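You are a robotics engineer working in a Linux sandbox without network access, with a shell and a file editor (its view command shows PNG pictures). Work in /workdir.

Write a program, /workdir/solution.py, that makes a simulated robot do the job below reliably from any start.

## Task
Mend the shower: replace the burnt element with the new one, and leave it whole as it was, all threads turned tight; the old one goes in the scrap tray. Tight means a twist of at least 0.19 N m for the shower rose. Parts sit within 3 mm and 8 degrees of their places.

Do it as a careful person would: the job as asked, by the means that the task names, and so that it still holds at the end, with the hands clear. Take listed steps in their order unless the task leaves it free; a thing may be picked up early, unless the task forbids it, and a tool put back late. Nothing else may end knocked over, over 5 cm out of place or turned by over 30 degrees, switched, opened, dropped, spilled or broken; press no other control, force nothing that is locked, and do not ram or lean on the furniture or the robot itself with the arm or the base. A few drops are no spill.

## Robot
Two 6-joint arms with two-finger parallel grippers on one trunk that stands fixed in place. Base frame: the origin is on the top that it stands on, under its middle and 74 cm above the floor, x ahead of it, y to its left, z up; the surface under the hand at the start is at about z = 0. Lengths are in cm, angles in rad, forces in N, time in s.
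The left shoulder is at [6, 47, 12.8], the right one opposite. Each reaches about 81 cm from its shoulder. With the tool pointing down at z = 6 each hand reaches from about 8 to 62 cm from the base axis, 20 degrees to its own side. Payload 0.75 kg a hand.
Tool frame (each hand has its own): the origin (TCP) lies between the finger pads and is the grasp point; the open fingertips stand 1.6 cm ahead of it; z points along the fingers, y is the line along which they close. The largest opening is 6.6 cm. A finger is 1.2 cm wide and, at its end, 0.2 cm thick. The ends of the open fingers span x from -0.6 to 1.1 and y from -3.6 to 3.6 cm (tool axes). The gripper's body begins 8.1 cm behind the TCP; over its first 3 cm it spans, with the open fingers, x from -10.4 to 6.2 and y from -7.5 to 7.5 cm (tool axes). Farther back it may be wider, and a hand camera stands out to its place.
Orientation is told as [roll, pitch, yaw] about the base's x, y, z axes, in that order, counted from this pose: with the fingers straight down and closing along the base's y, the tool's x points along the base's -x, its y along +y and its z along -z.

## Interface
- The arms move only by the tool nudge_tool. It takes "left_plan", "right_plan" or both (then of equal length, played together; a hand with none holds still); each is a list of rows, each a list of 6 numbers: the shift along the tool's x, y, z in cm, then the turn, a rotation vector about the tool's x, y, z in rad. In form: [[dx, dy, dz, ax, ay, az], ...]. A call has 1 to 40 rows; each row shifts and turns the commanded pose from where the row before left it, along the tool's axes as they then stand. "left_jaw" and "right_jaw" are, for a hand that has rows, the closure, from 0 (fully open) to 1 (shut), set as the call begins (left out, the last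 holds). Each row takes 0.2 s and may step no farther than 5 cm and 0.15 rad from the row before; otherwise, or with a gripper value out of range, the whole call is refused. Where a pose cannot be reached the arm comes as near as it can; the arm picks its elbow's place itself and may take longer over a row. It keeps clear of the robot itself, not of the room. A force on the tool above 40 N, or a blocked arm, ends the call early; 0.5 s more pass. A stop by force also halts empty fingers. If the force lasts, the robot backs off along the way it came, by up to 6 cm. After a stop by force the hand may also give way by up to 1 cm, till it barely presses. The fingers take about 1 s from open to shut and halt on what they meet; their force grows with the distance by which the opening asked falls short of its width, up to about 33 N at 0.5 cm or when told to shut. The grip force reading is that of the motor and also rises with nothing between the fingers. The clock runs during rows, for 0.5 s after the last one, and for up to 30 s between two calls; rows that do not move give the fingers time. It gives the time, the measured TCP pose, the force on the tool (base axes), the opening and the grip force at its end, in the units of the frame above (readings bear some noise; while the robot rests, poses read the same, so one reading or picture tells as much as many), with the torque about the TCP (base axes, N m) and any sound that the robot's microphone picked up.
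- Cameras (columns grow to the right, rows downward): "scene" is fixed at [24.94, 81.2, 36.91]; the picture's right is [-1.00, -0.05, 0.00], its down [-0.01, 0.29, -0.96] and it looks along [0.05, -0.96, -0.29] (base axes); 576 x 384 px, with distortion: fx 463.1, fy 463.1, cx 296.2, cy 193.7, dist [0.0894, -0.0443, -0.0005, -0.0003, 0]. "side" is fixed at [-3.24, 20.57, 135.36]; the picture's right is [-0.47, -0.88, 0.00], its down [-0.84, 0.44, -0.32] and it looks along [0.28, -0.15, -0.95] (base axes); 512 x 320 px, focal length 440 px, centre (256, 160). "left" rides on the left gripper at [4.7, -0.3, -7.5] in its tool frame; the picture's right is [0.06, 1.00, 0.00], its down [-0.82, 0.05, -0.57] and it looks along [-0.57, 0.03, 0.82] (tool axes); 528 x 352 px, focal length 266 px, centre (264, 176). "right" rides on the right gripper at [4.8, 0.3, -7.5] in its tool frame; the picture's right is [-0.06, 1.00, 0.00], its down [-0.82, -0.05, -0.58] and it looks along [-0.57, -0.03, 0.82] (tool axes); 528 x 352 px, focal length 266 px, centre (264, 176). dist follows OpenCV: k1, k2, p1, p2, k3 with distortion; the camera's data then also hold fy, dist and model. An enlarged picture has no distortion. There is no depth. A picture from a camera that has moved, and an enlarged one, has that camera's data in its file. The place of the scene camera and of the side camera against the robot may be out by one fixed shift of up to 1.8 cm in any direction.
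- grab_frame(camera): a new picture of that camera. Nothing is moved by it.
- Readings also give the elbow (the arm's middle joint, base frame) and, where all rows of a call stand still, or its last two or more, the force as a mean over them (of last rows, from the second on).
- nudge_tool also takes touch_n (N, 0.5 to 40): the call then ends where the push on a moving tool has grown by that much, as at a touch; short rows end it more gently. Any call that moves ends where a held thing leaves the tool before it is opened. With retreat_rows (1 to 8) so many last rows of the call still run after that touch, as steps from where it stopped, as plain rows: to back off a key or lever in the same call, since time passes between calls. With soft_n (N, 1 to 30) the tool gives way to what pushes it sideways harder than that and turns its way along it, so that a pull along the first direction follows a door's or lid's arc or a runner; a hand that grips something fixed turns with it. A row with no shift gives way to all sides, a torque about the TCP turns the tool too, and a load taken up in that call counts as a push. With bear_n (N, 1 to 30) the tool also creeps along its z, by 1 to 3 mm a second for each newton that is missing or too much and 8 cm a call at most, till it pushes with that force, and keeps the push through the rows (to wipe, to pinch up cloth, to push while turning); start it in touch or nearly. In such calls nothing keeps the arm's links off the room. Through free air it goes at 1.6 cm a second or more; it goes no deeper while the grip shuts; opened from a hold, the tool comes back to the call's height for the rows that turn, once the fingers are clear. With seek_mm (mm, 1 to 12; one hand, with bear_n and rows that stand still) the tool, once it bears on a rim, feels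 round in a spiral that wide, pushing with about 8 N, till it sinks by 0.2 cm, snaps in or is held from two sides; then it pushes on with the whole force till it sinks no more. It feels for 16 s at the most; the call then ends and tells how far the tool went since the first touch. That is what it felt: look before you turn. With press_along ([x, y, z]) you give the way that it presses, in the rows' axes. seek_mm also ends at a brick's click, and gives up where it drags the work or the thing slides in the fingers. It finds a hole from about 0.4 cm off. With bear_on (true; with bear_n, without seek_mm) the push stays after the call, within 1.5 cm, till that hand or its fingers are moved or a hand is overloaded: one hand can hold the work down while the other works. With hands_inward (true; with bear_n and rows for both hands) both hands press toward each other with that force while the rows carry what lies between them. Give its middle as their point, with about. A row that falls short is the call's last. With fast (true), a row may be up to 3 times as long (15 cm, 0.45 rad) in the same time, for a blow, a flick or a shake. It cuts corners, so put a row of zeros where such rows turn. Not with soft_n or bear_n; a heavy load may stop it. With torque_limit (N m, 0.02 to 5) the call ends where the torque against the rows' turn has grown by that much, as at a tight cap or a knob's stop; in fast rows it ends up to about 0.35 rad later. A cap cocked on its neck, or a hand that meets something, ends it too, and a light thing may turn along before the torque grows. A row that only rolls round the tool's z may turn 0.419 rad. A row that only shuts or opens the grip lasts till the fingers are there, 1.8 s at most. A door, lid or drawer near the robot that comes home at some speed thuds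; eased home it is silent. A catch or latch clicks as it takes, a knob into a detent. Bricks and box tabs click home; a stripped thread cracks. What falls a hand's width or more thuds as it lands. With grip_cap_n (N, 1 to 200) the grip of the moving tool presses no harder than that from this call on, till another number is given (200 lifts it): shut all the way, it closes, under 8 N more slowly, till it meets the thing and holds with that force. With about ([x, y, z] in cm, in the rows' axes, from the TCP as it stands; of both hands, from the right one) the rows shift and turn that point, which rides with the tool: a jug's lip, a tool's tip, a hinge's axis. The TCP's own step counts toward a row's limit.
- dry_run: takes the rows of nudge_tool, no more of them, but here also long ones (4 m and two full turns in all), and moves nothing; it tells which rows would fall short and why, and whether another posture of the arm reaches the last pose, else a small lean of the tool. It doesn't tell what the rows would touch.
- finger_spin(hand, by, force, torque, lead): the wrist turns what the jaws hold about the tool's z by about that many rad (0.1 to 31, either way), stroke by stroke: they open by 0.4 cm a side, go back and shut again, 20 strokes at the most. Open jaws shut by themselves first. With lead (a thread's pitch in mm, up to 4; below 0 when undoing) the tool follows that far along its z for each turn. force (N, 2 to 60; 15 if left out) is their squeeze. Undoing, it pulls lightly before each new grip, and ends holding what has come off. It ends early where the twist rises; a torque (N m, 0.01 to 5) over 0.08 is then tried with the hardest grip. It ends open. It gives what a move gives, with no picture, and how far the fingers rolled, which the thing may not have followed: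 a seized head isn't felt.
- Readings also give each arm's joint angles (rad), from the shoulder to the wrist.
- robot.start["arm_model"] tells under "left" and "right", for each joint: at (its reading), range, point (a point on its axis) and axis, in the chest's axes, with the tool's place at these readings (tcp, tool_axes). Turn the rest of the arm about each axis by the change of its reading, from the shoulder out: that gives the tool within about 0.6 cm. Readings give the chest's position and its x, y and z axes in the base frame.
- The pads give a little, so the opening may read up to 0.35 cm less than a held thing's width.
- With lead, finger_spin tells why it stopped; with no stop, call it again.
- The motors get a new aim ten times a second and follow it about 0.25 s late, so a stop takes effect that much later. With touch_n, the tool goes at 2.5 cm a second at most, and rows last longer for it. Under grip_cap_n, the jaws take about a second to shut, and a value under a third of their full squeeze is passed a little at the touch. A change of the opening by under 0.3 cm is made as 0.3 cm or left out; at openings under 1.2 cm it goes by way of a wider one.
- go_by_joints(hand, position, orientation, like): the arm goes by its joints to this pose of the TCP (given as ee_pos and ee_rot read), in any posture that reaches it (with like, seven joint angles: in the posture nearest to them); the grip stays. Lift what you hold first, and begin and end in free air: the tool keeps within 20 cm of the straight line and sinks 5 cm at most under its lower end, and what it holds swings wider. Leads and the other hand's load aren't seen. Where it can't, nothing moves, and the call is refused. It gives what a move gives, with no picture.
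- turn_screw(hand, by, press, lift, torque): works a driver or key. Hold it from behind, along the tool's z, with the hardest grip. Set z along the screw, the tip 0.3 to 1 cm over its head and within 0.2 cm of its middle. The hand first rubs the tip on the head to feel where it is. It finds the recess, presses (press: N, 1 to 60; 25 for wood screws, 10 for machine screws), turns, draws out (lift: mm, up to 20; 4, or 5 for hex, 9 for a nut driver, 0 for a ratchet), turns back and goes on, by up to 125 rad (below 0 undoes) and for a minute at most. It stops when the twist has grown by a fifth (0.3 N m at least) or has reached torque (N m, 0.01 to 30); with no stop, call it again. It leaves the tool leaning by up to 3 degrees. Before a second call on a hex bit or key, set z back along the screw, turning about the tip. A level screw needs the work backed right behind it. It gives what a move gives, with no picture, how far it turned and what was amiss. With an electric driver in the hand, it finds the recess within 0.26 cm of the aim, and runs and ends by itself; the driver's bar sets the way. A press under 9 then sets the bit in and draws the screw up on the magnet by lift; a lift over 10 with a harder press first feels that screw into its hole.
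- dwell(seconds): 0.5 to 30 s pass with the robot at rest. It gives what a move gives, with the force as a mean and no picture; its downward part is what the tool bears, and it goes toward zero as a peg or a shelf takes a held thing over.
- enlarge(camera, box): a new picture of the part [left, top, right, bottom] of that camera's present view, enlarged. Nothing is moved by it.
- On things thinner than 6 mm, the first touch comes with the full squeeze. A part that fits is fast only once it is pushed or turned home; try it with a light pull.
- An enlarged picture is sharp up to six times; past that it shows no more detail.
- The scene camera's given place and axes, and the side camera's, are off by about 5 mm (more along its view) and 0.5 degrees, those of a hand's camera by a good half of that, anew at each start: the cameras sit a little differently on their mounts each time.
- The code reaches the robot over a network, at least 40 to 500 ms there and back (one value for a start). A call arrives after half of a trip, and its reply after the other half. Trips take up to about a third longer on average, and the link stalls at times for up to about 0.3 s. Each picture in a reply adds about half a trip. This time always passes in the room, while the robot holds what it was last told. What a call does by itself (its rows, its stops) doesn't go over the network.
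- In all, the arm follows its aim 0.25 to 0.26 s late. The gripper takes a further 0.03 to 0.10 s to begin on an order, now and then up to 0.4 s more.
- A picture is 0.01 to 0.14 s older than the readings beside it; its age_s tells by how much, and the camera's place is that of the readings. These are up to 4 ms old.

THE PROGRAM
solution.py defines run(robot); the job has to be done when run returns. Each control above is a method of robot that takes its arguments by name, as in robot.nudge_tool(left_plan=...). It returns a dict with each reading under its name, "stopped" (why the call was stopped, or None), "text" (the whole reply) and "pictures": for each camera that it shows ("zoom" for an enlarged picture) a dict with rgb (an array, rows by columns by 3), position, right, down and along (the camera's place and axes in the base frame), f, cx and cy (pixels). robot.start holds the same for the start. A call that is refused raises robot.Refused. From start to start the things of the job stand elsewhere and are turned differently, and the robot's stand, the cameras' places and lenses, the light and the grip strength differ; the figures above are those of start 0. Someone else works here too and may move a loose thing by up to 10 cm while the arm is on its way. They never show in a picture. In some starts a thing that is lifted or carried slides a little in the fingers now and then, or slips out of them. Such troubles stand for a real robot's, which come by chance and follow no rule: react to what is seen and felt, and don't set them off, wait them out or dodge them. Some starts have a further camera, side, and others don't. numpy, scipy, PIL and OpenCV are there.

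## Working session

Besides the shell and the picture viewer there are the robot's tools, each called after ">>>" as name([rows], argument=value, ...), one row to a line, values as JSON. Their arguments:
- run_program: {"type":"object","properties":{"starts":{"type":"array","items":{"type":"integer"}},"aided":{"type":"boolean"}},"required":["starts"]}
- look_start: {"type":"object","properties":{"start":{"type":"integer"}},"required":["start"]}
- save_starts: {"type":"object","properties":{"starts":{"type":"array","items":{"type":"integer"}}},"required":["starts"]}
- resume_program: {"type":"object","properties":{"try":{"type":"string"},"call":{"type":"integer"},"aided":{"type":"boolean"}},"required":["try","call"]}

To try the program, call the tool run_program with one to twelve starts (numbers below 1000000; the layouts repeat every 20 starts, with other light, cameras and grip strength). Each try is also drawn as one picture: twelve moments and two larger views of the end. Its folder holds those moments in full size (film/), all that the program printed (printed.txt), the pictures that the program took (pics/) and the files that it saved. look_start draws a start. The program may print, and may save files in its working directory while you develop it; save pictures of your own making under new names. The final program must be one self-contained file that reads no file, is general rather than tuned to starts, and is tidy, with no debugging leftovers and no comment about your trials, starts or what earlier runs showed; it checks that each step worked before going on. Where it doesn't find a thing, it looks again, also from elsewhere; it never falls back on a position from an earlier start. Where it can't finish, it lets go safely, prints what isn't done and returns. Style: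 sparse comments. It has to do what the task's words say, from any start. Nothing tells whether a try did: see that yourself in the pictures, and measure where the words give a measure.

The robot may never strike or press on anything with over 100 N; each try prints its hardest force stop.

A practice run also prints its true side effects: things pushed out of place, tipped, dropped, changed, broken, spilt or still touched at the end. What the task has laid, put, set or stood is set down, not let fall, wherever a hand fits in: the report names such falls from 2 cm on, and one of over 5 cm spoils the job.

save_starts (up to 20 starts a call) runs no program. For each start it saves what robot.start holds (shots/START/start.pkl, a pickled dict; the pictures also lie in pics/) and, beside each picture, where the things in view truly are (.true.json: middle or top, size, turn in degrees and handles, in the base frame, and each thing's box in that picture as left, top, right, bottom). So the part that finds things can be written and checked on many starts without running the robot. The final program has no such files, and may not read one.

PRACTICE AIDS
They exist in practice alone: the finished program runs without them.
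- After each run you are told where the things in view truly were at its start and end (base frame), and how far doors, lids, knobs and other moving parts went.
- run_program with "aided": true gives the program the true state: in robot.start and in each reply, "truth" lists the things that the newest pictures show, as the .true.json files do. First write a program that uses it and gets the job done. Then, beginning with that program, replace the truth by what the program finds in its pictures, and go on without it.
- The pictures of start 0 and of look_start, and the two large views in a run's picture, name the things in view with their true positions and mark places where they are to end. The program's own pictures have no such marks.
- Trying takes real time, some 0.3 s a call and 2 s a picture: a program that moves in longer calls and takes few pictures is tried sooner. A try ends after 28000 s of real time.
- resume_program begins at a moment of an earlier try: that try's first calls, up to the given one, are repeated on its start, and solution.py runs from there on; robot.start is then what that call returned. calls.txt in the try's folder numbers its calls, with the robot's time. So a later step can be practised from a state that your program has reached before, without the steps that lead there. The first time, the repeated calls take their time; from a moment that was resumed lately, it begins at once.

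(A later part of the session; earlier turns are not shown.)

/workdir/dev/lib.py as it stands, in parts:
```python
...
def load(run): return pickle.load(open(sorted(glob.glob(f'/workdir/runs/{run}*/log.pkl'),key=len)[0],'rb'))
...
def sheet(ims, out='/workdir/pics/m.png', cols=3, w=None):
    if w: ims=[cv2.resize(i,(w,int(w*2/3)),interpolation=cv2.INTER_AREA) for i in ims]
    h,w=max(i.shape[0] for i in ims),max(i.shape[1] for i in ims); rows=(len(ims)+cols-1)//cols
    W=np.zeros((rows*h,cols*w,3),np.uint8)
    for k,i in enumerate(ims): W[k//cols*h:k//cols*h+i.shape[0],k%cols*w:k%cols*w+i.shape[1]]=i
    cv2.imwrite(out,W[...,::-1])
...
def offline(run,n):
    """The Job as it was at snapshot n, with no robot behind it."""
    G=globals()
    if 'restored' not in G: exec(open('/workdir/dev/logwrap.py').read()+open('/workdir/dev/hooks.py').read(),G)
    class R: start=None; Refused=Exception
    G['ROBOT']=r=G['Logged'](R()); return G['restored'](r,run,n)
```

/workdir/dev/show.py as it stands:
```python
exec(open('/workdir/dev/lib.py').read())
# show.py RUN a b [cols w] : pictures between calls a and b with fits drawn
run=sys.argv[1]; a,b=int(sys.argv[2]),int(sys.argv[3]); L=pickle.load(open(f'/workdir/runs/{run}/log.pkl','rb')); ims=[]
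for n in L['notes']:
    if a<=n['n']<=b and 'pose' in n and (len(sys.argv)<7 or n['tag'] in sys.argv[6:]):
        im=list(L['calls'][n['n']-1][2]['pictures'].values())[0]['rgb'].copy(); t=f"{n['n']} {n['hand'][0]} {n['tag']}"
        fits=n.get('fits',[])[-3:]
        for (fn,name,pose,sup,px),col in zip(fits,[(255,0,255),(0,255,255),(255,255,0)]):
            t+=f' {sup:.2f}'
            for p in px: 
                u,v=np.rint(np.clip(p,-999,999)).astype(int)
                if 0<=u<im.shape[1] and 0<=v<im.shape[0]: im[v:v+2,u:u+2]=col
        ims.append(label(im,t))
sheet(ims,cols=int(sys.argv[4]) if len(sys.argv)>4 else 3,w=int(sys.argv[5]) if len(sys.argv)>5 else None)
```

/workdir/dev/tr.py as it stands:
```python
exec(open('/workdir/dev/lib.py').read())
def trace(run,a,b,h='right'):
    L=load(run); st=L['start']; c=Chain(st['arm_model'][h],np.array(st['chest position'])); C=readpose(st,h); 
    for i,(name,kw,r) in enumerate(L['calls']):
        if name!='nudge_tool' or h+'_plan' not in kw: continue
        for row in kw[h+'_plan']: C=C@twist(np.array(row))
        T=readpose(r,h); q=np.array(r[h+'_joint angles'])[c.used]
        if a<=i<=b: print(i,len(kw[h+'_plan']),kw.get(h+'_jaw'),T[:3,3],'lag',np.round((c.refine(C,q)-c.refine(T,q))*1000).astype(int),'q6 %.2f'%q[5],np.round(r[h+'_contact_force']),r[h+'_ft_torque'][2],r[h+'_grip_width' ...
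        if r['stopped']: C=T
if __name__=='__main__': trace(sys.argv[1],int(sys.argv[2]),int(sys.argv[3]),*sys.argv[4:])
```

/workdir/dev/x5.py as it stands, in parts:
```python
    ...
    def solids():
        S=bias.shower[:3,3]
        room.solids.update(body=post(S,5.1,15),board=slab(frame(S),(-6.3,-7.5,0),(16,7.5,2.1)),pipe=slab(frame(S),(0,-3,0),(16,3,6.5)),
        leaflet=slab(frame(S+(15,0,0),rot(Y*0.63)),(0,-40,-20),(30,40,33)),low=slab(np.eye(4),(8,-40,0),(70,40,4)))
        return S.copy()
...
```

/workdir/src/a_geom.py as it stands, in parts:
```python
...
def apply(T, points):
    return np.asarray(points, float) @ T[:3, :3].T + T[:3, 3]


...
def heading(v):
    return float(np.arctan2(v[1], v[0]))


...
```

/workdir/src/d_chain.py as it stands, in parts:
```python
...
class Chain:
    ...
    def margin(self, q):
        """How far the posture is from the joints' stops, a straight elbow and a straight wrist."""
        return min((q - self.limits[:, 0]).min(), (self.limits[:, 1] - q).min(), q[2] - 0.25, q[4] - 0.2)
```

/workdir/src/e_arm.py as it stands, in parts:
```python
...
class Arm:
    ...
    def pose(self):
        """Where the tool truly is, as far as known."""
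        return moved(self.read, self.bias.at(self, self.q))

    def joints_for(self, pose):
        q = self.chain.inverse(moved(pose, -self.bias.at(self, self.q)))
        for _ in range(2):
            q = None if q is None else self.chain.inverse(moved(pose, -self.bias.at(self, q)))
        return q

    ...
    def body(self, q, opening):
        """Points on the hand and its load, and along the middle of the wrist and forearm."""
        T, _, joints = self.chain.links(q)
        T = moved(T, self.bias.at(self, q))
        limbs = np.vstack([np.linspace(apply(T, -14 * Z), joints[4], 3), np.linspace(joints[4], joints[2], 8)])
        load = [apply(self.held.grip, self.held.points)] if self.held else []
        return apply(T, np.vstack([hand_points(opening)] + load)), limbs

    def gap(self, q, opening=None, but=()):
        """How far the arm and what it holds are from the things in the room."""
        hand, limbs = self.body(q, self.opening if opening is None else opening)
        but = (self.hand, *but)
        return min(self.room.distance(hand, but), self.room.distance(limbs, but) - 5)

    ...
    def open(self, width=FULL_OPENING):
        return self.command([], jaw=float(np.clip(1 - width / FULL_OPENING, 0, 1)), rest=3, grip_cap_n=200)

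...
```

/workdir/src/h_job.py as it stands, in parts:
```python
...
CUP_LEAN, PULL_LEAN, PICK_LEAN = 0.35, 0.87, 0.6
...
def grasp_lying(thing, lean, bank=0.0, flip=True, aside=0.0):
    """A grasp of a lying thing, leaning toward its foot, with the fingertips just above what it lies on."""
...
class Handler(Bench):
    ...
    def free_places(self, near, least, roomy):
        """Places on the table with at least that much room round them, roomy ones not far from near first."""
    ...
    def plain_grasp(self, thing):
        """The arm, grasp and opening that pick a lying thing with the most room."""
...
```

```bash
cd /workdir && awk '$1>=150 && $1<=330' runs/028_start5/trace.txt | cut -c1-190; echo ------; awk '$1>=170 && $1<=330' runs/028_start9/trace.txt | cut -c1-220
```

```text
150 < inspect 1.0 
152 see_shower  sup 0.92 n 184 at [ 26.38 -15.    -0.  ] off [ 0.057 -0.114 -0.001  0.009  0.004 -0.   ]
152 > take left burnt element  
154 see_shower  sup 0.90 n 108 at [ 26.31 -14.9   -0.02] off [-0.012 -0.01  -0.023  0.002  0.001  0.001]
167 !! left  pop [-2.9  7.3  3.2] 1.75
167 > pull_out left 
167 > pull left 
169 < pull 1.0 
173 > check_grip left
174 check_grip burnt element sup 0.82 n 80 at [ 26.23 -14.91  12.61] off [-0.037  0.077  0.097 -0.026  0.006 -0.026]
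174 < check_grip 1.0 [ 2.155  0.004  1.716 -1.378 -1.942  0.608]
174 > check_tray left
174 > inspect scrap tray   
176 spot scrap tray sup 0.94 n 52 at [26.55 18.09 -0.46] off 
177 < inspect 1.0 
177 > check_grip left
178 check_grip burnt element sup 0.79 n 77 at [23.56 22.69 19.  ] off [ 0.012 -0.021 -0.037  0.034 -0.047  0.045]
178 < check_grip 1.0 [ 2.131  0.002  1.752 -1.453 -1.9    0.647]
185 > let_go left 
191 > check_tray left
191 > inspect scrap tray   
193 spot scrap tray sup 0.95 n 93 at [26.35 18.16 -0.1 ] off 
194 < inspect 1.0 
194 > fit_new
194 > find new element
194 > inspect new element  
196 spot new element sup 0.79 n 113 at [36.95  2.27  1.  ] off 
197 < inspect 1.0 
197 > pick_lying right new element 
197 > relay new element right 
197 > take right new element  
200 spot new element sup 0.86 n 106 at [36.94  2.36  1.11] off [-0.007  0.092  0.107 -0.03  -0.038  0.006]
219 > set_down right 
223 > let_go right 
229 > inspect new element   
231 spot new element sup 0.95 n 107 at [14.24  4.83  1.19] off 
232 < inspect 1.0 
232 > relay new element right 
232 > take right new element  
234 spot new element sup 0.94 n 105 at [14.19  4.82  1.2 ] off [-0.05  -0.016  0.016  0.012 -0.051  0.001]
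246 > set_down right 
251 > let_go right 
257 > inspect new element   
259 spot new element sup 0.90 n 106 at [12.21 -3.26  1.14] off 
260 < inspect 1.0 
260 > relay new element right 
260 > take right new element  
262 spot new element sup 0.92 n 107 at [12.41 -3.37  1.15] off [ 0.2   -0.11   0.017 -0.021 -0.001 -0.009]
273 > set_down right 
278 > let_go right 
284 > inspect new element   
286 spot new element sup 0.95 n 104 at [11.92  6.46  1.22] off 
287 < inspect 1.0 
287 > free_hands
287 > fit_new
287 > pick_lying right new element 
287 > relay new element right 
287 > take right new element  
289 spot new element sup 0.92 n 106 at [12.14  6.35  1.2 ] off [ 0.222 -0.116 -0.02  -0.002  0.002 -0.002]
301 > set_down right 
306 > let_go right 
312 > inspect new element   
314 spot new element sup 0.88 n 105 at [11.98 -3.49  1.16] off 
315 < inspect 1.0 
315 > take right new element  
317 spot new element sup 0.79 n 107 at [12.13 -3.58  1.14] off [ 0.152 -0.088 -0.025 -0.008 -0.005 -0.006]
------
170 spot scrap tray sup 0.93 n 45 at [36.15 18.37 -0.22] off 
172 spot scrap tray sup 0.98 n 46 at [36.2  18.06 -0.46] off 
173 < inspect 1.0 
173 > check_grip left
174 check_grip burnt element sup 0.84 n 74 at [34.19 26.81 18.37] off [-0.003  0.007  0.009 -0.001 -0.008 -0.004]
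174 < check_grip 1.0 [ 2.298 -0.015  1.945 -1.24  -2.019  0.552]
181 > let_go left 
187 > check_tray left
187 > inspect scrap tray   
189 spot scrap tray sup 0.94 n 103 at [36.09 18.37 -0.14] off 
190 < inspect 1.0 
190 > fit_new
190 > find new element
190 > inspect new element  
192 spot new element sup 0.47 n 106 at [35.71  6.89  1.6 ] off 
194 spot new element sup 0.40 n 107 at [35.64  6.92  1.75] off 
194 < inspect 0.0 
194 > inspect new element  
196 spot new element sup 0.53 n 109 at [35.41 19.21  1.91] off 
198 spot new element sup 0.46 n 114 at [35.44 19.3   1.04] off 
198 < inspect 0.0 
198 > inspect new element  
201 spot new element sup 0.96 n 106 at [32.51 -4.87  1.06] off 
202 < inspect 1.0 
202 > pick_lying right new element 
202 > relay new element right 
202 > take right new element  
204 spot new element sup 0.81 n 101 at [32.4  -5.06  1.2 ] off [-0.115 -0.191  0.148  0.013 -0.012  0.001]
219 !! right stopped in row 1 (right hand): the force on the tool passed its limit at 52 N (the readings are from after the  [1.8 1.2 0.9] 2.24
219 > let_go right 
225 > free_hands
225 > regain new element
225 > find new element
225 > inspect new element  
227 spot new element sup 0.93 n 107 at [32.5  -4.88  1.  ] off 
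228 < inspect 1.0 
228 > fit_new
228 > pick_lying right new element 
228 > relay new element right 
228 > take right new element  
230 spot new element sup 0.79 n 104 at [32.29 -5.04  1.19] off [-0.209 -0.16   0.182  0.116  0.006  0.006]
247 > set_down right 
251 > let_go right 
257 > inspect new element   
259 spot new element sup 0.94 n 106 at [ 20.13 -12.39   1.03] off 
260 < inspect 1.0 
260 > take right new element  
262 spot new element sup 0.79 n 107 at [ 19.99 -12.41   1.04] off [-0.135 -0.017  0.006  0.02   0.024  0.001]
275 > check_grip right
276 check_grip new element sup 0.78 n 99 at [ 20.08 -12.36   5.3 ] off [-0.008  0.034 -0.036 -0.038  0.001 -0.001]
276 < check_grip 1.0 [ 1.962 -0.007  2.354  2.664 -0.29  -1.439]
276 > fit right    
276 > enter right    
278 > measure right 
278 > check_grip right
279 check_grip new element sup 0.80 n 98 at [ 36.08 -14.62  12.29] off [ 0.036 -0.008 -0.009 -0.002 -0.011 -0.005]
279 < check_grip 1.0 [ 1.949 -0.008  2.39   2.675 -0.284 -1.426]
280 see_shower  sup 0.82 n 45 at [ 35.98 -14.62   0.12] off [ 0.029  0.073  0.122  0.    -0.001  0.   ]
280 < measure [ 0.068  0.035  3.408  0.002 -0.009 -0.003] 
282 > measure right 
282 > check_grip right
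283 check_grip new element sup 0.73 n 98 at [ 36.01 -14.69  10.49] off [ 0.049 -0.013  0.002 -0.003 -0.012 -0.016]
283 < check_grip 1.0 [ 1.919 -0.01   2.431  2.694 -0.265 -1.414]
284 see_shower  sup 0.81 n 97 at [ 35.85 -14.65   0.04] off [-0.098  0.042  0.041  0.004  0.009  0.   ]
284 < measure [ 0.053  0.004  1.67  -0.001 -0.015 -0.016] 
290 > measure right 
290 > check_grip right
291 check_grip new element sup 0.69 n 96 at [ 35.99 -14.65   9.84] off [ 0.007 -0.003  0.004 -0.    -0.001  0.011]
291 < check_grip 1.0 [ 1.911 -0.012  2.434  2.689 -0.279 -1.409]
292 see_shower  sup 0.83 n 99 at [ 35.86 -14.66   0.01] off [-0.091  0.031  0.007  0.004  0.006  0.001]
292 < measure [ 0.074  0.051  1.064 -0.004 -0.002  0.01 ] 
300 > measure right 
300 > check_grip right
301 check_grip new element sup 0.67 n 97 at [ 35.99 -14.82   9.81] off [-0.002  0.004 -0.003  0.001 -0.    -0.007]
301 < check_grip 1.0 [ 1.915 -0.008  2.434  2.692 -0.27  -1.411]
302 see_shower  sup 0.84 n 97 at [ 35.89 -14.65   0.02] off [-0.061  0.04   0.022  0.003  0.006  0.001]
302 < measure [ 0.039 -0.142  1.018 -0.008 -0.002 -0.012] 
305 > measure right 
305 > check_grip right
306 check_grip new element sup 0.72 n 96 at [ 35.95 -14.68   9.84] off [-0.005 -0.     0.004  0.    -0.     0.002]
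306 < check_grip 1.0 [ 1.914 -0.009  2.428  2.691 -0.272 -1.41 ]
307 see_shower  sup 0.85 n 98 at [ 35.91 -14.69   0.03] off [-0.035  0.004  0.029  0.002  0.004  0.   ]
307 < measure [ 0.008  0.037  1.057 -0.002  0.005  0.008] 
309 > measure right 
309 > check_grip right
310 check_grip new element sup 0.63 n 98 at [ 35.9  -14.63   9.06] off [-0.083  0.019  0.003  0.004  0.018 -0.005]
310 check_grip new element sup 0.53 n 97 at [ 36.05 -14.63   9.05] off 
310 < check_grip 1.0 [ 1.96  -0.008  2.356  2.679 -0.264 -1.435]
311 see_shower  sup 0.84 n 115 at [ 35.9  -14.65  -0.01] off [-0.051  0.043 -0.011  0.002  0.004  0.001]
311 < measure [-0.04   0.051  0.298  0.     0.014 -0.008] 
312 > force right  
314 !! right  snap [ 9.7  3.1 10.8] 1.78
314 < force 1.0 
315 > measure right 
315 > check_grip right
316 check_grip new element sup 0.59 n 97 at [ 36.07 -14.67   8.79] off [ 0.168  0.008  0.013  0.001 -0.037  0.009]
316 check_grip new element sup 0.54 n 105 at [ 36.18 -14.68   8.76] off 
316 < check_grip 1.0 [ 1.858  0.033  2.485  2.697 -0.271 -1.381]
317 see_shower  sup 0.75 n 108 at [ 35.91 -14.66  -0.01] off [-0.039  0.029 -0.009  0.002  0.003  0.   ]
317 < measure [ 0.124  0.013  0.019  0.007 -0.035  0.012] 
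317 > let_go right 
323 > put_cup_back
323 > stand_up cup
323 > take right cup 
325 spot cup sup 0.98 n 92 at [ 40.7  -44.1   -0.05] off [-0.087 -0.103 -0.037 -0.005  0.009 -0.   ]
```

```bash
cd /workdir
cp -r src keep/src_028; python dev/show.py 028_start9 195 275 3 520
```

```text
(no output)
```

View /workdir/pics/m.png

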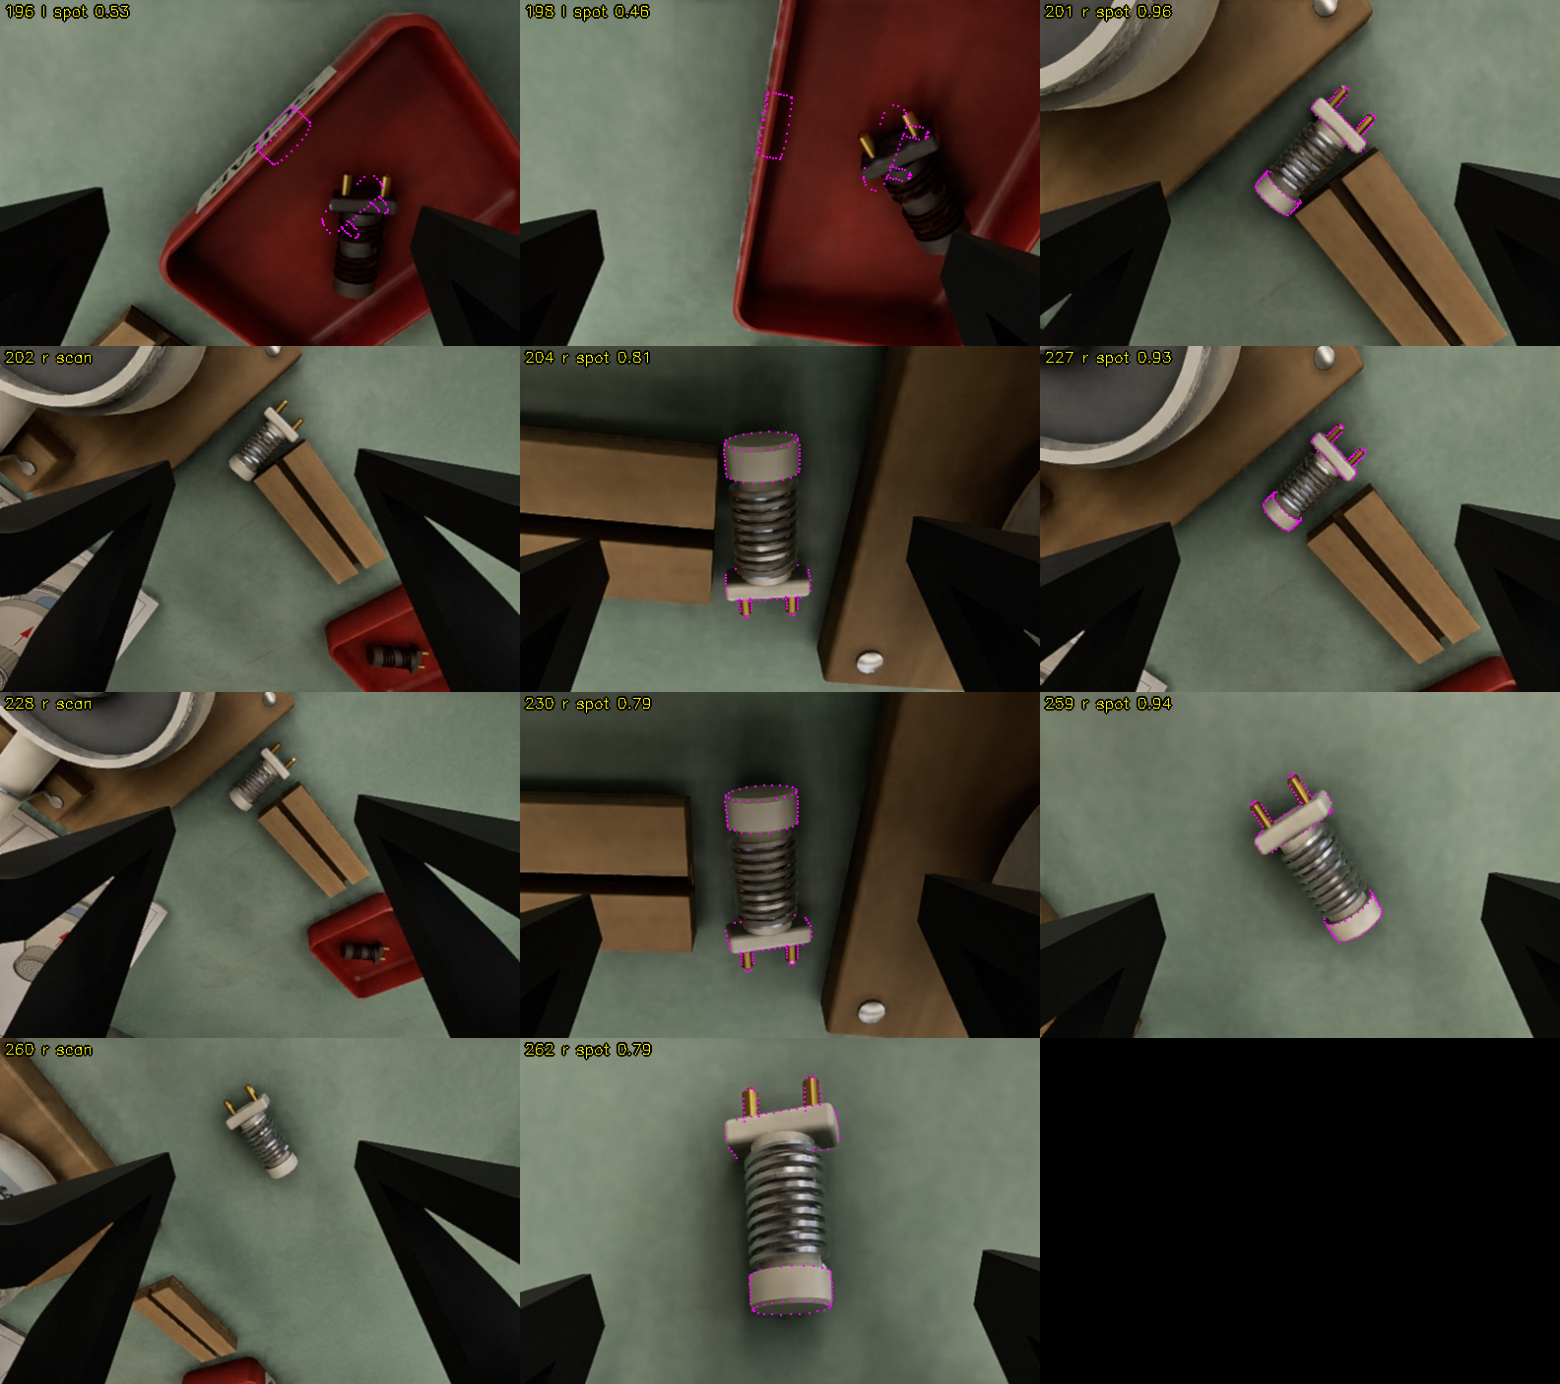

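```bash
cd /workdir && python dev/tr.py 028_start9 202 250 | cut -c1-200; echo; for s in 16 4; do grep -n "relay" -A3 runs/028_start$s/trace.txt | head -12; done
```

```text
202 18 None [35.69 -3.65  6.1 ] lag [ -3 -28  -5   5   2  -1] q6 -2.26 [14. 21. -0.] -0.01 6.58  
204 3 0.48484848484848486 [35.67 -3.7   6.16] lag [ -3 -28  -3   5  -4  -1] q6 -2.26 [ 0.  1. -6.] 0.0 3.38  
205 3 None [35.72 -3.88  5.47] lag [ -1 -33  12   6 -14   2] q6 -2.26 [14. 20. -0.] -0.05 3.38  
206 3 None [35.4  -4.21  4.2 ] lag [  0 -23 -11  13   3  -2] q6 -2.26 [14. 20. -1.] -0.02 3.38  
207 3 None [35.28 -4.09  4.36] lag [ -2   7 -29  13  16  -7] q6 -2.26 [ -8. -12.  -3.] 0.06 3.38  
208 3 None [35.5  -3.76  5.03] lag [ -3  13 -16   8   4  -3] q6 -2.27 [-12. -18.  -1.] 0.02 3.38  
209 3 None [35.65 -3.84  4.61] lag [-4 12 -5 10  1  4] q6 -2.26 [1. 2. 5.] 0.03 3.38  
210 3 None [35.51 -3.88  4.39] lag [-4 10  0 12  0  1] q6 -2.26 [-4. -7.  1.] 0.08 3.38  
211 3 None [35.51 -3.92  3.6 ] lag [-3  9  5  8 -6  1] q6 -2.26 [2. 4. 6.] 0.0 3.38  
212 3 None [35.52 -3.86  3.19] lag [ 0 18  7  2 -7  3] q6 -2.26 [ 6.  9. 15.] -0.09 3.34  
213 3 None [35.64 -3.69  3.17] lag [  0  31  18   6 -13   6] q6 -2.26 [ 6. 10. 21.] 0.01 3.32  
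214 3 None [35.65 -3.61  3.13] lag [-2 49 20  8 -4  7] q6 -2.26 [ 7. 12. 30.] 0.05 3.32  
215 3 None [35.66 -3.6   3.14] lag [-1 66 21  4  6  1] q6 -2.26 [-1. -3. 28.] 0.01 3.38  
216 3 None [35.63 -3.62  3.11] lag [-1 84 21  7 16 -4] q6 -2.26 [ 4.  3. 35.] -0.09 3.4  
217 3 None [35.6  -3.69  3.12] lag [  0 102  23   2  20  -8] q6 -2.26 [ -8. -12.  36.] -0.2 3.46  
218 6 1.0 [35.43 -3.84  2.94] lag [-2 96 27  7  6 -6] q6 -2.26 [2. 1. 1.] 0.0 2.24  stopped in row 1 (right hand): the force on the tool passed its limit at 52 N (the readings are from after the stop)
219 3 0.5303030303030303 [35.45 -3.75  2.97] lag [-1  0  0  0  3 -1] q6 -2.26 [5. 6. 1.] -0.05 3.04  
220 4 None [35.58 -3.45  4.6 ] lag [ -3 -26  -2   5   3  -8] q6 -2.26 [-0. -0. -8.] 0.08 3.06  
221 3 None [35.52 -3.41  5.82] lag [ -3 -23  -5  -1   8  -7] q6 -2.26 [-2. -1. -9.] 0.02 3.06  
222 3 None [35.63 -3.53  6.8 ] lag [ -3 -30   1  -2   4  -5] q6 -2.27 [-1. -1. -9.] 0.01 3.06  
223 3 None [35.58 -3.62  8.1 ] lag [ -3 -22  -6   1   9  -4] q6 -2.26 [ 1.  1. -8.] 0.02 3.06  
224 3 0.0 [35.61 -3.62  8.19] lag [ -2 -21  -5   0   9  -3] q6 -2.26 [ 2.  4. -7.] 0.0 6.56  
225 18 None [34.08 -5.31 14.21] lag [  1 -18 -12   0  10   5] q6 0.06 [-1. -1. -9.] 0.08 6.56  
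228 18 None [35.75 -3.75  7.47] lag [-2 24 -4 -2  9 -7] q6 -2.25 [2. 4. 7.] -0.06 6.56  
230 3 0.48484848484848486 [35.75 -3.79  7.37] lag [-1 23 -6 -3 10 -2] q6 -2.25 [1. 1. 5.] -0.01 3.36  
231 3 None [35.54 -3.9   6.13] lag [ 0 21  0  0  4 -5] q6 -2.25 [3. 5. 7.] -0.04 3.36  
232 3 None [35.39 -3.89  5.13] lag [-1 24 -5 -1 12 -4] q6 -2.25 [2. 2. 6.] -0.03 3.36  
233 3 None [35.37 -4.11  4.04] lag [-1 22 -3  0  9  0] q6 -2.26 [-4. -5.  2.] 0.04 3.36  
234 3 None [35.26 -4.03  4.13] lag [ -1  18 -10   0   8  -1] q6 -2.25 [-10. -18.  -2.] 0.04 3.36  
235 3 None [35.37 -4.12  3.97] lag [ -1 -12   1   0   3  -5] q6 -2.25 [11. 16.  0.] -0.02 3.36  
236 3 None [35.31 -3.86  4.15] lag [ -2 -17  -7  -1   3   1] q6 -2.26 [ 4.  5. -5.] -0.02 3.36  
237 3 None [35.4  -4.    4.13] lag [ -2 -21   3  -1   8  -4] q6 -2.25 [10. 15. -5.] 0.05 3.36  
238 4 None [35.38 -4.02  3.84] lag [-2 16  3  0 -1 -2] q6 -2.25 [3. 5. 6.] -0.05 3.36  
239 3 None [35.25 -3.92  3.06] lag [-3 23  1 -3 -1 -1] q6 -2.25 [2. 5. 6.] 0.01 3.36  
240 3 None [35.46 -3.94  2.17] lag [-4 24  3  0  3 -4] q6 -2.25 [3. 4. 7.] -0.06 3.36  
241 3 None [35.37 -3.92  2.09] lag [ -3  25 -10   2  14   0] q6 -2.26 [-5. -8.  2.] 0.0 3.36  
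242 6 1.0 [35.37 -3.92  2.08] lag [ -3  25 -10   2  15   0] q6 -2.26 [-5. -8.  2.] -0.05 1.78  
243 4 None [35.27 -4.16  2.29] lag [ -3 -17 -12   3  10  -7] q6 -2.26 [-2. -3. -8.] 0.04 1.78  
244 4 None [35.26 -4.11  3.55] lag [ -2 -20 -16   3  11  -5] q6 -2.26 [  1.  -1. -10.] 0.0 1.78  
245 3 None [35.37 -3.94  4.9 ] lag [ -3 -16 -15   5  12  -4] q6 -2.26 [ 2.  3. -8.] 0.05 1.78  
246 3 None [35.24 -3.9   5.59] lag [ -4 -20 -15  -1  11  -8] q6 -2.26 [-1. -1. -8.] 0.01 1.78  
247 38 None [19.9  -9.14  4.42] lag [ -2 -12   1   6   3  -4] q6 2.83 [ 4. 16. -3.] -0.05 1.78  
248 3 None [20.02 -9.07  4.09] lag [ -4  24   0  10   4 -13] q6 2.85 [1. 1. 6.] -0.09 1.78  
249 4 None [19.74 -9.15  2.7 ] lag [ -8  24   1  13   3 -15] q6 2.85 [0. 4. 6.] -0.1 1.78  
250 3 None [19.77 -9.08  2.24] lag [ -8  31   9   9  -9 -11] q6 2.85 [-1.  3. 19.] -0.13 1.78  

84:192 > relay new element right 
85-192 > take right new element  
86-194 spot new element sup 0.79 n 101 at [31.93 -5.99  1.14] off [-0.4   -0.273  0.158 -0.013 -0.018  0.006]
87-212 > set_down right 
81:185 > relay new element right 
82-185 > take right new element  
83-187 spot new element sup 0.89 n 107 at [27.57 -6.16  1.22] off [ 0.038 -0.101  0.115  0.03   0.01  -0.001]
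84-201 > set_down right 
```

```bash
cd /workdir && cat > /tmp/d1.py <<'E'
exec(open('/workdir/dev/lib.py').read())
for n in (197,232,260,287):
    J=offline('028_start5',n); t=J.new; a=J.right
    g=grasp_lying(t,PICK_LEAN)(t.pose); q=a.joints_for(g)
    print(n,'at',t.pose[:3,3],'foot heading',np.degrees(heading(-t.pose[:3,2])),'q',q, q is not None and (a.chain.margin(q),a.gap(q,3.4,['table','left','right',t.name])))
    if q is not None:
        hand,limbs=a.body(q,3.4); print({k:(round(s(hand).min(),1),round(s(limbs).min()-5,1)) for k,s in J.room.solids.items()})
    arm,grasp,op=J.plain_grasp(t); print(arm.hand,op,arm.joints_for(grasp(t.pose)))
    P=J.free_places(apply(t.pose,t.middle),t.size.max()/2+2,9); print(len(P),np.array(P[:8]))
J=offline('028_start5',197)
im=(J.table.bare*255).astype(np.uint8); im=cv2.resize(im[::-1,::-1],None,fx=4,fy=4,interpolation=cv2.INTER_NEAREST); cv2.imwrite('/workdir/pics/m.png',im)
print(J.right.chain.limits)
E
python /tmp/d1.py
```

```text
197 at [36.951  2.27   1.   ] foot heading -109.06284275182267 q None False
right 3.4 [ 0.988  0.749  1.167  0.116  0.846 -0.377]
85 [[13.9    6.5    0.   ]
 [13.9    4.556  0.   ]
 [13.9    2.611  0.   ]
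 [13.9    0.667  0.   ]
 [13.9    8.444  0.   ]
 [40.5   24.     0.   ]
 [13.9   -1.278  0.   ]
 [12.     6.5    0.   ]]
232 at [14.244  4.832  1.187] foot heading -77.488063695346 q None False
right 3.4 [ 1.432  0.814  0.987 -0.02   1.344 -0.409]
66 [[13.9   -3.222  0.   ]
 [15.8   -3.222  0.   ]
 [13.9   -5.167  0.   ]
 [15.8   -1.278  0.   ]
 [13.9   16.222  0.   ]
 [13.9   20.111  0.   ]
 [13.9   22.056  0.   ]
 [12.    -1.278  0.   ]]
260 at [12.215 -3.264  1.137] foot heading -170.5622882380931 q [1.157 0.701 1.332 0.473 1.488 0.796] (np.float64(0.5206428457233013), np.float64(0.7970218175692636))
{'table': (np.float64(0.4), np.float64(8.5)), 'trunk': (np.float64(8.1), np.float64(12.6)), 'left base': (np.float64(31.6), np.float64(35.3)), 'right base': (np.float64(27.8), np.float64(24.4)), 'rose': (np.float64(22.5), np.float64(20.9)), 'cup': (np.float64(19.0), np.float64(19.1)), 'burnt element': (np.float64(11.4), np.float64(15.1)), 'new element': (np.float64(0.3), np.float64(8.0)), 'scrap tray': (np.float64(6.8), np.float64(11.9)), 'board': (np.float64(2.0), np.float64(8.0)), 'pipe': (np.float64(3.8), np.float64(8.2)), 'body': (np.float64(1.3), np.float64(5.0)), 'behind': (np.float64(11.8), np.float64(17.7)), 'unseen': (np.float64(0.8), np.float64(6.5)), 'left': (np.float64(19.9), np.float64(16.1))}
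right 3.4 [ 1.377  0.48   1.595 -0.02   1.07   1.159]
72 [[13.9    6.5    0.   ]
 [12.     6.5    0.   ]
 [13.9    8.444  0.   ]
 [12.     4.556  0.   ]
 [12.     8.444  0.   ]
 [15.8    6.5    0.   ]
 [13.9   10.389  0.   ]
 [13.9    4.556  0.   ]]
287 at [11.921  6.464  1.219] foot heading -170.9052064981104 q [1.227 1.11  0.535 0.508 1.792 1.051] (np.float64(0.11207133142347203), np.float64(0.04412433960059836))
{'table': (np.float64(0.5), np.float64(8.6)), 'trunk': (np.float64(9.2), np.float64(11.0)), 'left base': (np.float64(22.4), np.float64(26.5)), 'right base': (np.float64(36.8), np.float64(18.6)), 'rose': (np.float64(32.1), np.float64(15.7)), 'cup': (np.float64(28.5), np.float64(12.0)), 'burnt element': (np.float64(3.2), np.float64(7.8)), 'new element': (np.float64(0.2), np.float64(8.0)), 'scrap tray': (np.float64(0.0), np.float64(6.4)), 'board': (np.float64(9.4), np.float64(12.8)), 'pipe': (np.float64(13.1), np.float64(10.6)), 'body': (np.float64(10.8), np.float64(7.0)), 'behind': (np.float64(12.1), np.float64(17.9)), 'unseen': (np.float64(1.2), np.float64(6.6)), 'left': (np.float64(11.7), np.float64(8.2))}
right 3.4 [ 1.418  0.8    1.014 -0.021  1.333  1.207]
70 [[13.9   -3.222  0.   ]
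 [15.8   -1.278  0.   ]
 [13.9   -1.278  0.   ]
 [12.    -1.278  0.   ]
 [13.9   14.278  0.   ]
 [13.9   -5.167  0.   ]
 [15.8   -3.222  0.   ]
 [13.9   16.222  0.   ]]
[[-3.054  3.054]
 [-1.815  1.222]
 [ 0.035  3.107]
 [-3.054  3.054]
 [-1.833  2.199]
 [-3.054  3.054]]
```

View /workdir/pics/m.png

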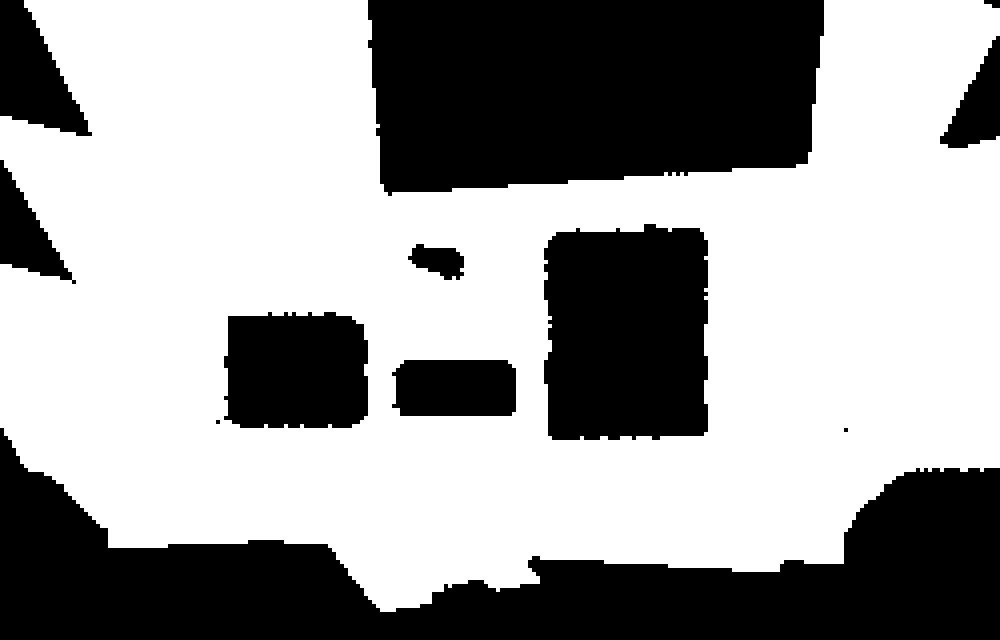

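```bash
cd /workdir && for s in 3 5 8 9 16 4 14 19; do echo "== $s"; grep -E "spot (rose|cup)|pop|snap|< pull|< force|inspect" runs/028_start$s/trace.txt | cut -c1-120 | awk '{printf "%s | ", $0} END {print ""}' | sed 's/  */ /g' | cut -c1-1500; done; cat runs/028_start8/printed.txt; ls runs/028_start8
```

```text
== 3
80 < pull 1.0 | 115 !! right pop [-3.7 -5.3 -7.5] 4.03 | 116 < pull 1.0 | 137 > inspect scrap tray | 141 < inspect 1.0 | 158 !! left pop [ 7.3 -10.7 0.1] 1.75 | 161 < pull 1.0 | 166 > inspect scrap tray | 169 < inspect 1.0 | 183 > inspect scrap tray | 186 < inspect 1.0 | 186 > inspect new element | 190 < inspect 0.0 | 190 > inspect new element | 194 < inspect 0.0 | 194 > inspect new element | 198 < inspect 0.0 | 198 > inspect new element | 202 < inspect 0.0 | 202 > inspect new element | 206 < inspect 0.0 | 206 > inspect new element | 210 < inspect 0.0 | 227 > inspect new element | 230 < inspect 1.0 | 255 > inspect new element | 258 < inspect 1.0 | 316 !! right snap [ 4.7 6.6 16.1] 1.8 | 316 < force 1.0 | 327 spot cup sup 0.99 n 97 at [ 23.38 -18.72 -0.01] off [-0.057 0.076 -0.004 -0.005 0.005 0. ] | 372 !! right snap [ 9.8 12. 19. ] 4.0 | 372 < force 1.0 | 383 spot rose sup 0.83 n 82 at [ 36.6 -24.75 -0.2 ] off [-0.079 -0.228 -0.026 -0.003 0.002 -0. ] | 
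== 5
89 < pull 1.0 | 123 !! right pop [ 1.9 4.2 -6.2] 3.99 | 125 < pull 1.0 | 146 > inspect scrap tray | 150 < inspect 1.0 | 167 !! left pop [-2.9 7.3 3.2] 1.75 | 169 < pull 1.0 | 174 > inspect scrap tray | 177 < inspect 1.0 | 191 > inspect scrap tray | 194 < inspect 1.0 | 194 > inspect new element | 197 < inspect 1.0 | 229 > inspect new element | 232 < inspect 1.0 | 257 > inspect new element | 260 < inspect 1.0 | 284 > inspect new element | 287 < inspect 1.0 | 312 > inspect new element | 315 < inspect 1.0 | 372 !! right snap [ 6.8 4.7 10.2] 1.78 | 372 < force 1.0 | 383 spot cup sup 0.92 n 103 at [ 15.9 -30.39 -0.05] off [-0.004 -0.019 0.003 -0.004 -0. -0.004] | 435 !! right snap [ 5.4 8.8 14.3] 3.96 | 435 < force 1.0 | 446 spot rose sup 0.84 n 86 at [ 27.22 -36.53 -0.24] off [-0.007 -0.303 0.037 -0.002 0.002 0. ] | 
== 8
77 < pull 1.0 | 109 !! right pop [10.6 12.5 -0.4] 4.08 | 111 < pull 1.0 | 131 > inspect scrap tray | 135 < inspect 1.0 | 152 !! left pop [-4.9 10.5 -6.1] 1.74 | 153 < pull 1.0 | 158 > inspect scrap tray | 161 < inspect 1.0 | 175 > inspect scrap tray | 178 < inspect 1.0 | 178 > inspect new element | 182 < inspect 0.0 | 182 > inspect new element | 185 < inspect 1.0 | 211 > inspect new element | 214 < inspect 1.0 | 268 !! right snap [ 5.5 6.5 15.5] 1.78 | 268 < force 1.0 | 279 spot cup sup 0.99 n 103 at [ 23.57 -30.41 -0.01] off [ 0.073 0.1 -0.068 0. 0.004 0. ] | 326 !! right snap [7.5 5.5 9. ] 4.08 | 326 < force 1.0 | 337 spot rose sup 0.91 n 88 at [ 36.7 -36.29 -0.12] off [ 0.14 -0.048 -0.071 0.003 -0.004 -0.002] | 
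== 9
85 < pull 1.0 | 119 !! right pop [ 3.8 4.7 -4.7] 4.08 | 121 < pull 1.0 | 142 > inspect scrap tray | 146 < inspect 1.0 | 162 !! left pop [-1.1 1.1 -5.5] 1.76 | 163 < pull 1.0 | 168 > inspect scrap tray | 173 < inspect 1.0 | 187 > inspect scrap tray | 190 < inspect 1.0 | 190 > inspect new element | 194 < inspect 0.0 | 194 > inspect new element | 198 < inspect 0.0 | 198 > inspect new element | 202 < inspect 1.0 | 225 > inspect new element | 228 < inspect 1.0 | 257 > inspect new element | 260 < inspect 1.0 | 314 !! right snap [ 9.7 3.1 10.8] 1.78 | 314 < force 1.0 | 325 spot cup sup 0.98 n 92 at [ 40.7 -44.1 -0.05] off [-0.087 -0.103 -0.037 -0.005 0.009 -0. ] | 373 !! right snap [ 6.7 7.2 15.1] 4.02 | 373 < force 1.0 | 384 spot rose sup 0.85 n 87 at [ 38.92 -32.16 -0.15] off [ 0.176 0.094 -0.085 -0.005 0.003 0. ] | 
== 16
84 < pull 1.0 | 115 !! right pop [ 3.1 3.6 -4.1] 4.09 | 116 < pull 1.0 | 137 > inspect scrap tray | 141 < inspect 1.0 | 157 !! left pop [ 0.4 -1.5 -4.5] 1.72 | 159 < pull 1.0 | 164 > inspect scrap tray | 167 < inspect 1.0 | 181 > inspect scrap tray | 184 < inspect 1.0 | 184 > inspect new element | 188 < inspect 0.0 | 188 > inspect new element | 192 < inspect 1.0 | 222 > inspect new element | 225 < inspect 1.0 | 265 !! right snap [12.3 9.5 16.6] 1.78 | 265 < force 1.0 | 276 spot cup sup 0.95 n 104 at [ 21.75 -34.27 -0.14] off [ 0.172 0.043 -0.132 -0.005 0. 0. ] | 338 !! right snap [12.1 13.3 22.1] 4.09 | 338 < force 1.0 | 349 spot rose sup 0.76 n 89 at [ 36.79 -36.38 -0.15] off [-0.014 -0.252 0.022 -0.003 0.002 0.001] | 
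== 4
80 < pull 1.0 | 111 !! right pop [-2.5 -1.4 -8. ] 4.08 | 113 < pull 1.0 | 134 > inspect scrap tray | 138 < inspect 1.0 | 154 !! left pop [-1.7 5.7 -5.5] 1.73 | 155 < pull 1.0 | 160 > inspect scrap tray | 163 < inspect 1.0 | 178 > inspect scrap tray | 181 < inspect 1.0 | 181 > inspect new element | 185 < inspect 1.0 | 213 > inspect new element | 216 < inspect 1.0 | 258 !! right snap [ 8.7 5.1 11.3] 1.78 | 258 < force 1.0 | 269 spot cup sup 0.98 n 104 at [ 21.45 -32.32 -0.05] off [ 0.006 -0.008 -0.063 -0.009 0.002 -0.044] | 317 !! right snap [ 9.3 12.3 19.4] 4.08 | 317 < force 1.0 | 328 spot rose sup 0.75 n 88 at [ 36.37 -36.52 -0.24] off [-0.051 -0.189 0.01 0. -0.002 0. ] | 
== 14
90 < pull 1.0 | 126 !! right pop [-2.3 -2.4 -8.4] 3.99 | 128 < pull 1.0 | 149 > inspect scrap tray | 153 < inspect 1.0 | 168 !! left pop [-4.3 10. 0.1] 1.71 | 171 < pull 1.0 | 176 > inspect scrap tray | 179 < inspect 1.0 | 193 > inspect scrap tray | 196 < inspect 1.0 | 196 > inspect new element | 200 < inspect 1.0 | 238 !! right snap [ 5.1 -3.7 11.6] 1.77 | 238 < force 1.0 | 249 spot cup sup 0.95 n 88 at [ 15.8 -20.76 -0.03] off [ 0.057 -0.002 -0.061 -0.012 -0. 0. ] | 306 !! right snap [ 5.2 12.4 14.1] 3.96 | 306 < force 1.0 | 317 spot rose sup 0.73 n 79 at [ 27.17 -26.65 -0.1 ] off [ 0.11 -0.033 0.01 0.001 0.003 0. ] | 
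== 19
80 < pull 1.0 | 111 !! right pop [-2.4 -4.4 -8.4] 4.03 | 113 < pull 1.0 | 134 > inspect scrap tray | 138 < inspect 1.0 | 155 !! left pop [ 2.2 -0.7 -1. ] 1.77 | 158 < pull 1.0 | 163 > inspect scrap tray | 166 < inspect 1.0 | 180 > inspect scrap tray | 183 < inspect 1.0 | 183 > inspect new element | 187 < inspect 0.0 | 187 > inspect new element | 190 < inspect 1.0 | 222 > inspect new element | 225 < inspect 1.0 | 270 !! right snap [10.6 8. 11.6] 1.79 | 270 < force 1.0 | 281 spot cup sup 0.95 n 100 at [ 23.36 -18.65 -0.05] off [-0.087 0.054 -0.026 -0.009 0.004 0. ] | 325 !! right snap [13.4 19.1 21.5] 3.99 | 325 < force 1.0 | 336 spot rose sup 0.84 n 85 at [ 36.58 -26.72 -0.21] off [-0.095 -0.284 -0.059 -0.002 0.006 0.046] | 
rose off [ 0.015 -0.024  0.072  0.008 -0.014  0.   ] 0.9454545454545454 0.928
real 541 s
calls.txt
film
film.png
log.pkl
pics
printed.txt
solution.py
trace.txt
```

```bash
cd /workdir && awk '$1>=186 && $1<=232' runs/028_start3/trace.txt | cut -c1-150; cat > /tmp/d1.py <<'E'
exec(open('/workdir/dev/lib.py').read())
J=offline('028_start3',186)
for p,s in J.blobs: print(p,round(s,1))
E
python /tmp/d1.py; python dev/show.py 028_start3 20 60 4 400 scan
```

```text
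186 < inspect 1.0 
186 > fit_new
186 > find new element
186 > inspect new element  
188 spot new element sup 0.34 n 110 at [17.08 -0.4   1.62] off 
190 spot new element sup 0.15 n 107 at [18.2   2.74  1.8 ] off 
190 < inspect 0.0 
190 > inspect new element  
192 spot new element sup 0.46 n 105 at [36.99 22.2   0.83] off 
194 spot new element sup 0.39 n 106 at [36.16 17.44  1.55] off 
194 < inspect 0.0 
194 > inspect new element  
196 spot new element sup 0.41 n 106 at [36.92 11.35  1.08] off 
198 spot new element sup 0.42 n 102 at [34.6   6.88  1.35] off 
198 < inspect 0.0 
198 > inspect new element  
200 spot new element sup 0.50 n 115 at [37.01 13.24  0.83] off 
202 spot new element sup 0.39 n 107 at [34.47 13.02  1.91] off 
202 < inspect 0.0 
202 > inspect new element  
204 spot new element sup 0.80 n 106 at [35.61 30.27  1.05] off 
206 spot new element sup 0.53 n 106 at [38.09 27.87  0.24] off 
206 < inspect 0.0 
206 > inspect new element  
208 spot new element sup 0.53 n 106 at [36.41 28.6   1.7 ] off 
210 spot new element sup 0.50 n 109 at [35.39 29.83  1.1 ] off 
210 < inspect 0.0 
210 > sweep 
227 > inspect new element  
229 spot new element sup 0.97 n 107 at [15.19 -2.51  0.89] off 
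230 < inspect 1.0 
230 > pick_lying right new element 
230 > relay new element right 
230 > take right new element  
232 spot new element sup 0.81 n 102 at [15.29 -2.5   1.04] off [ 0.104  0.01   0.151 -0.046 -0.032 -0.002]
[20.099  2.413  1.   ] 14.9
[37.921 25.722  1.   ] 85.3
[35.43  12.233  1.   ] 59.4
[19.992  2.265  1.   ] 13.8
[31.978 26.003  1.   ] 3.4
[36.666 27.282  1.   ] 119.6
[35.245 13.402  1.   ] 49.0
[32.012 26.955  1.   ] 3.2
[32.028 31.082  1.   ] 0.5
[33.694 18.173  1.   ] 1.0
[36.149 18.137  1.   ] 1.8
[36.678 12.431  1.   ] 39.6
[38.002 29.056  1.   ] 117.4
[38.226  8.177  1.   ] 0.5
[38.248 14.02   1.   ] 0.5
[38.153 17.199  1.   ] 0.7
[20.216  1.703  1.   ] 11.9
[20.216  1.703  1.   ] 11.9
[20.36   2.228  1.   ] 13.5
[35.496  9.815  1.   ] 35.8
[20.215  2.009  1.   ] 12.2
[36.922 24.395  1.   ] 52.1
[35.478 12.215  1.   ] 57.3
[38.336 12.439  1.   ] 1.5
[22.289  5.038  1.   ] 1.5
[36.169 17.361  1.   ] 9.6
[22.289  5.038  1.   ] 1.5
[34.137 18.438  1.   ] 0.9
[35.263 13.318  1.   ] 44.4
[33.925 18.436  1.   ] 0.7
[36.842 18.505  1.   ] 0.8
[37.825 18.088  1.   ] 0.4
[33.857 16.383  1.   ] 6.4
```

View /workdir/pics/m.png

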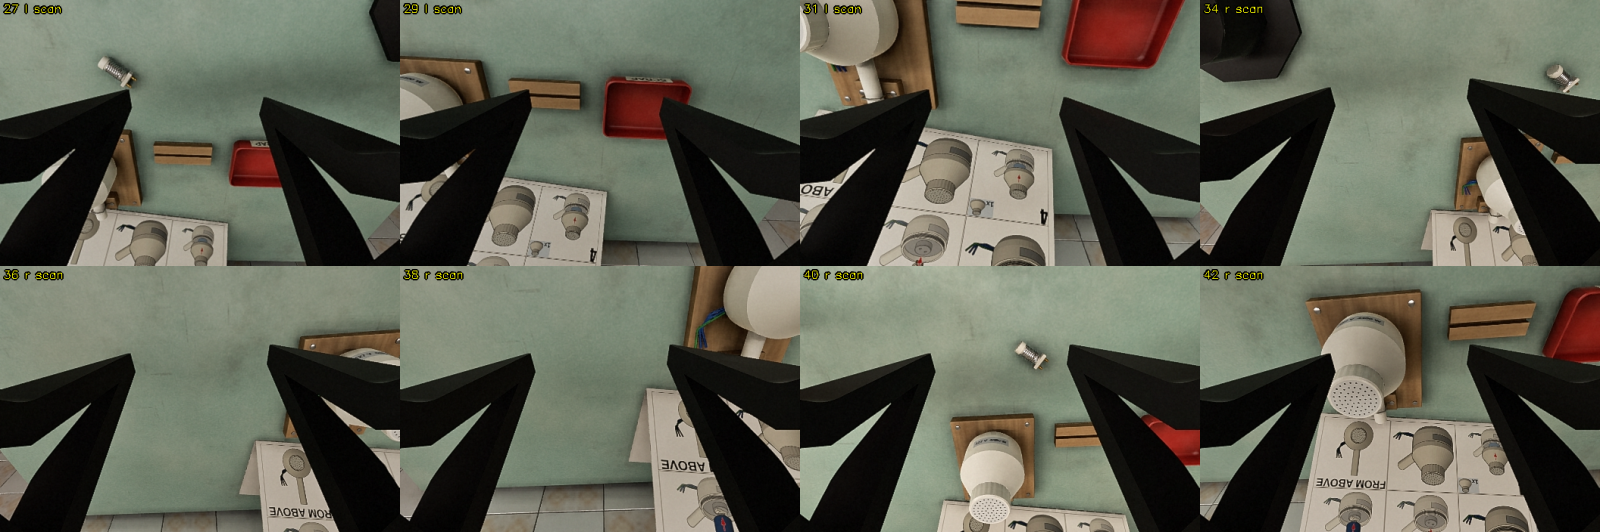

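```bash
cd /workdir && cat > /tmp/d1.py <<'E'
exec(open('/workdir/dev/lib.py').read())
ims=[]
for run,n in (('028_start3',31),('028_start3',42),('028_start19',31),('028_start8',31)):
    L=load(run); n=[x['n'] for x in L['notes'] if x.get('tag')=='scan' and x['n']>=n-1][0]
    im=list(L['calls'][n-1][2]['pictures'].values())[0]['rgb']; ims.append(cv2.resize(im[::-1,::-1],None,fx=1.6,fy=1.6,interpolation=cv2.INTER_CUBIC))
sheet(ims,cols=2)
E
python /tmp/d1.py; ls pics | head -50
```

```text
all_left.png
all_right.png
all_scene.png
m.png
m1.png
m2.png
```

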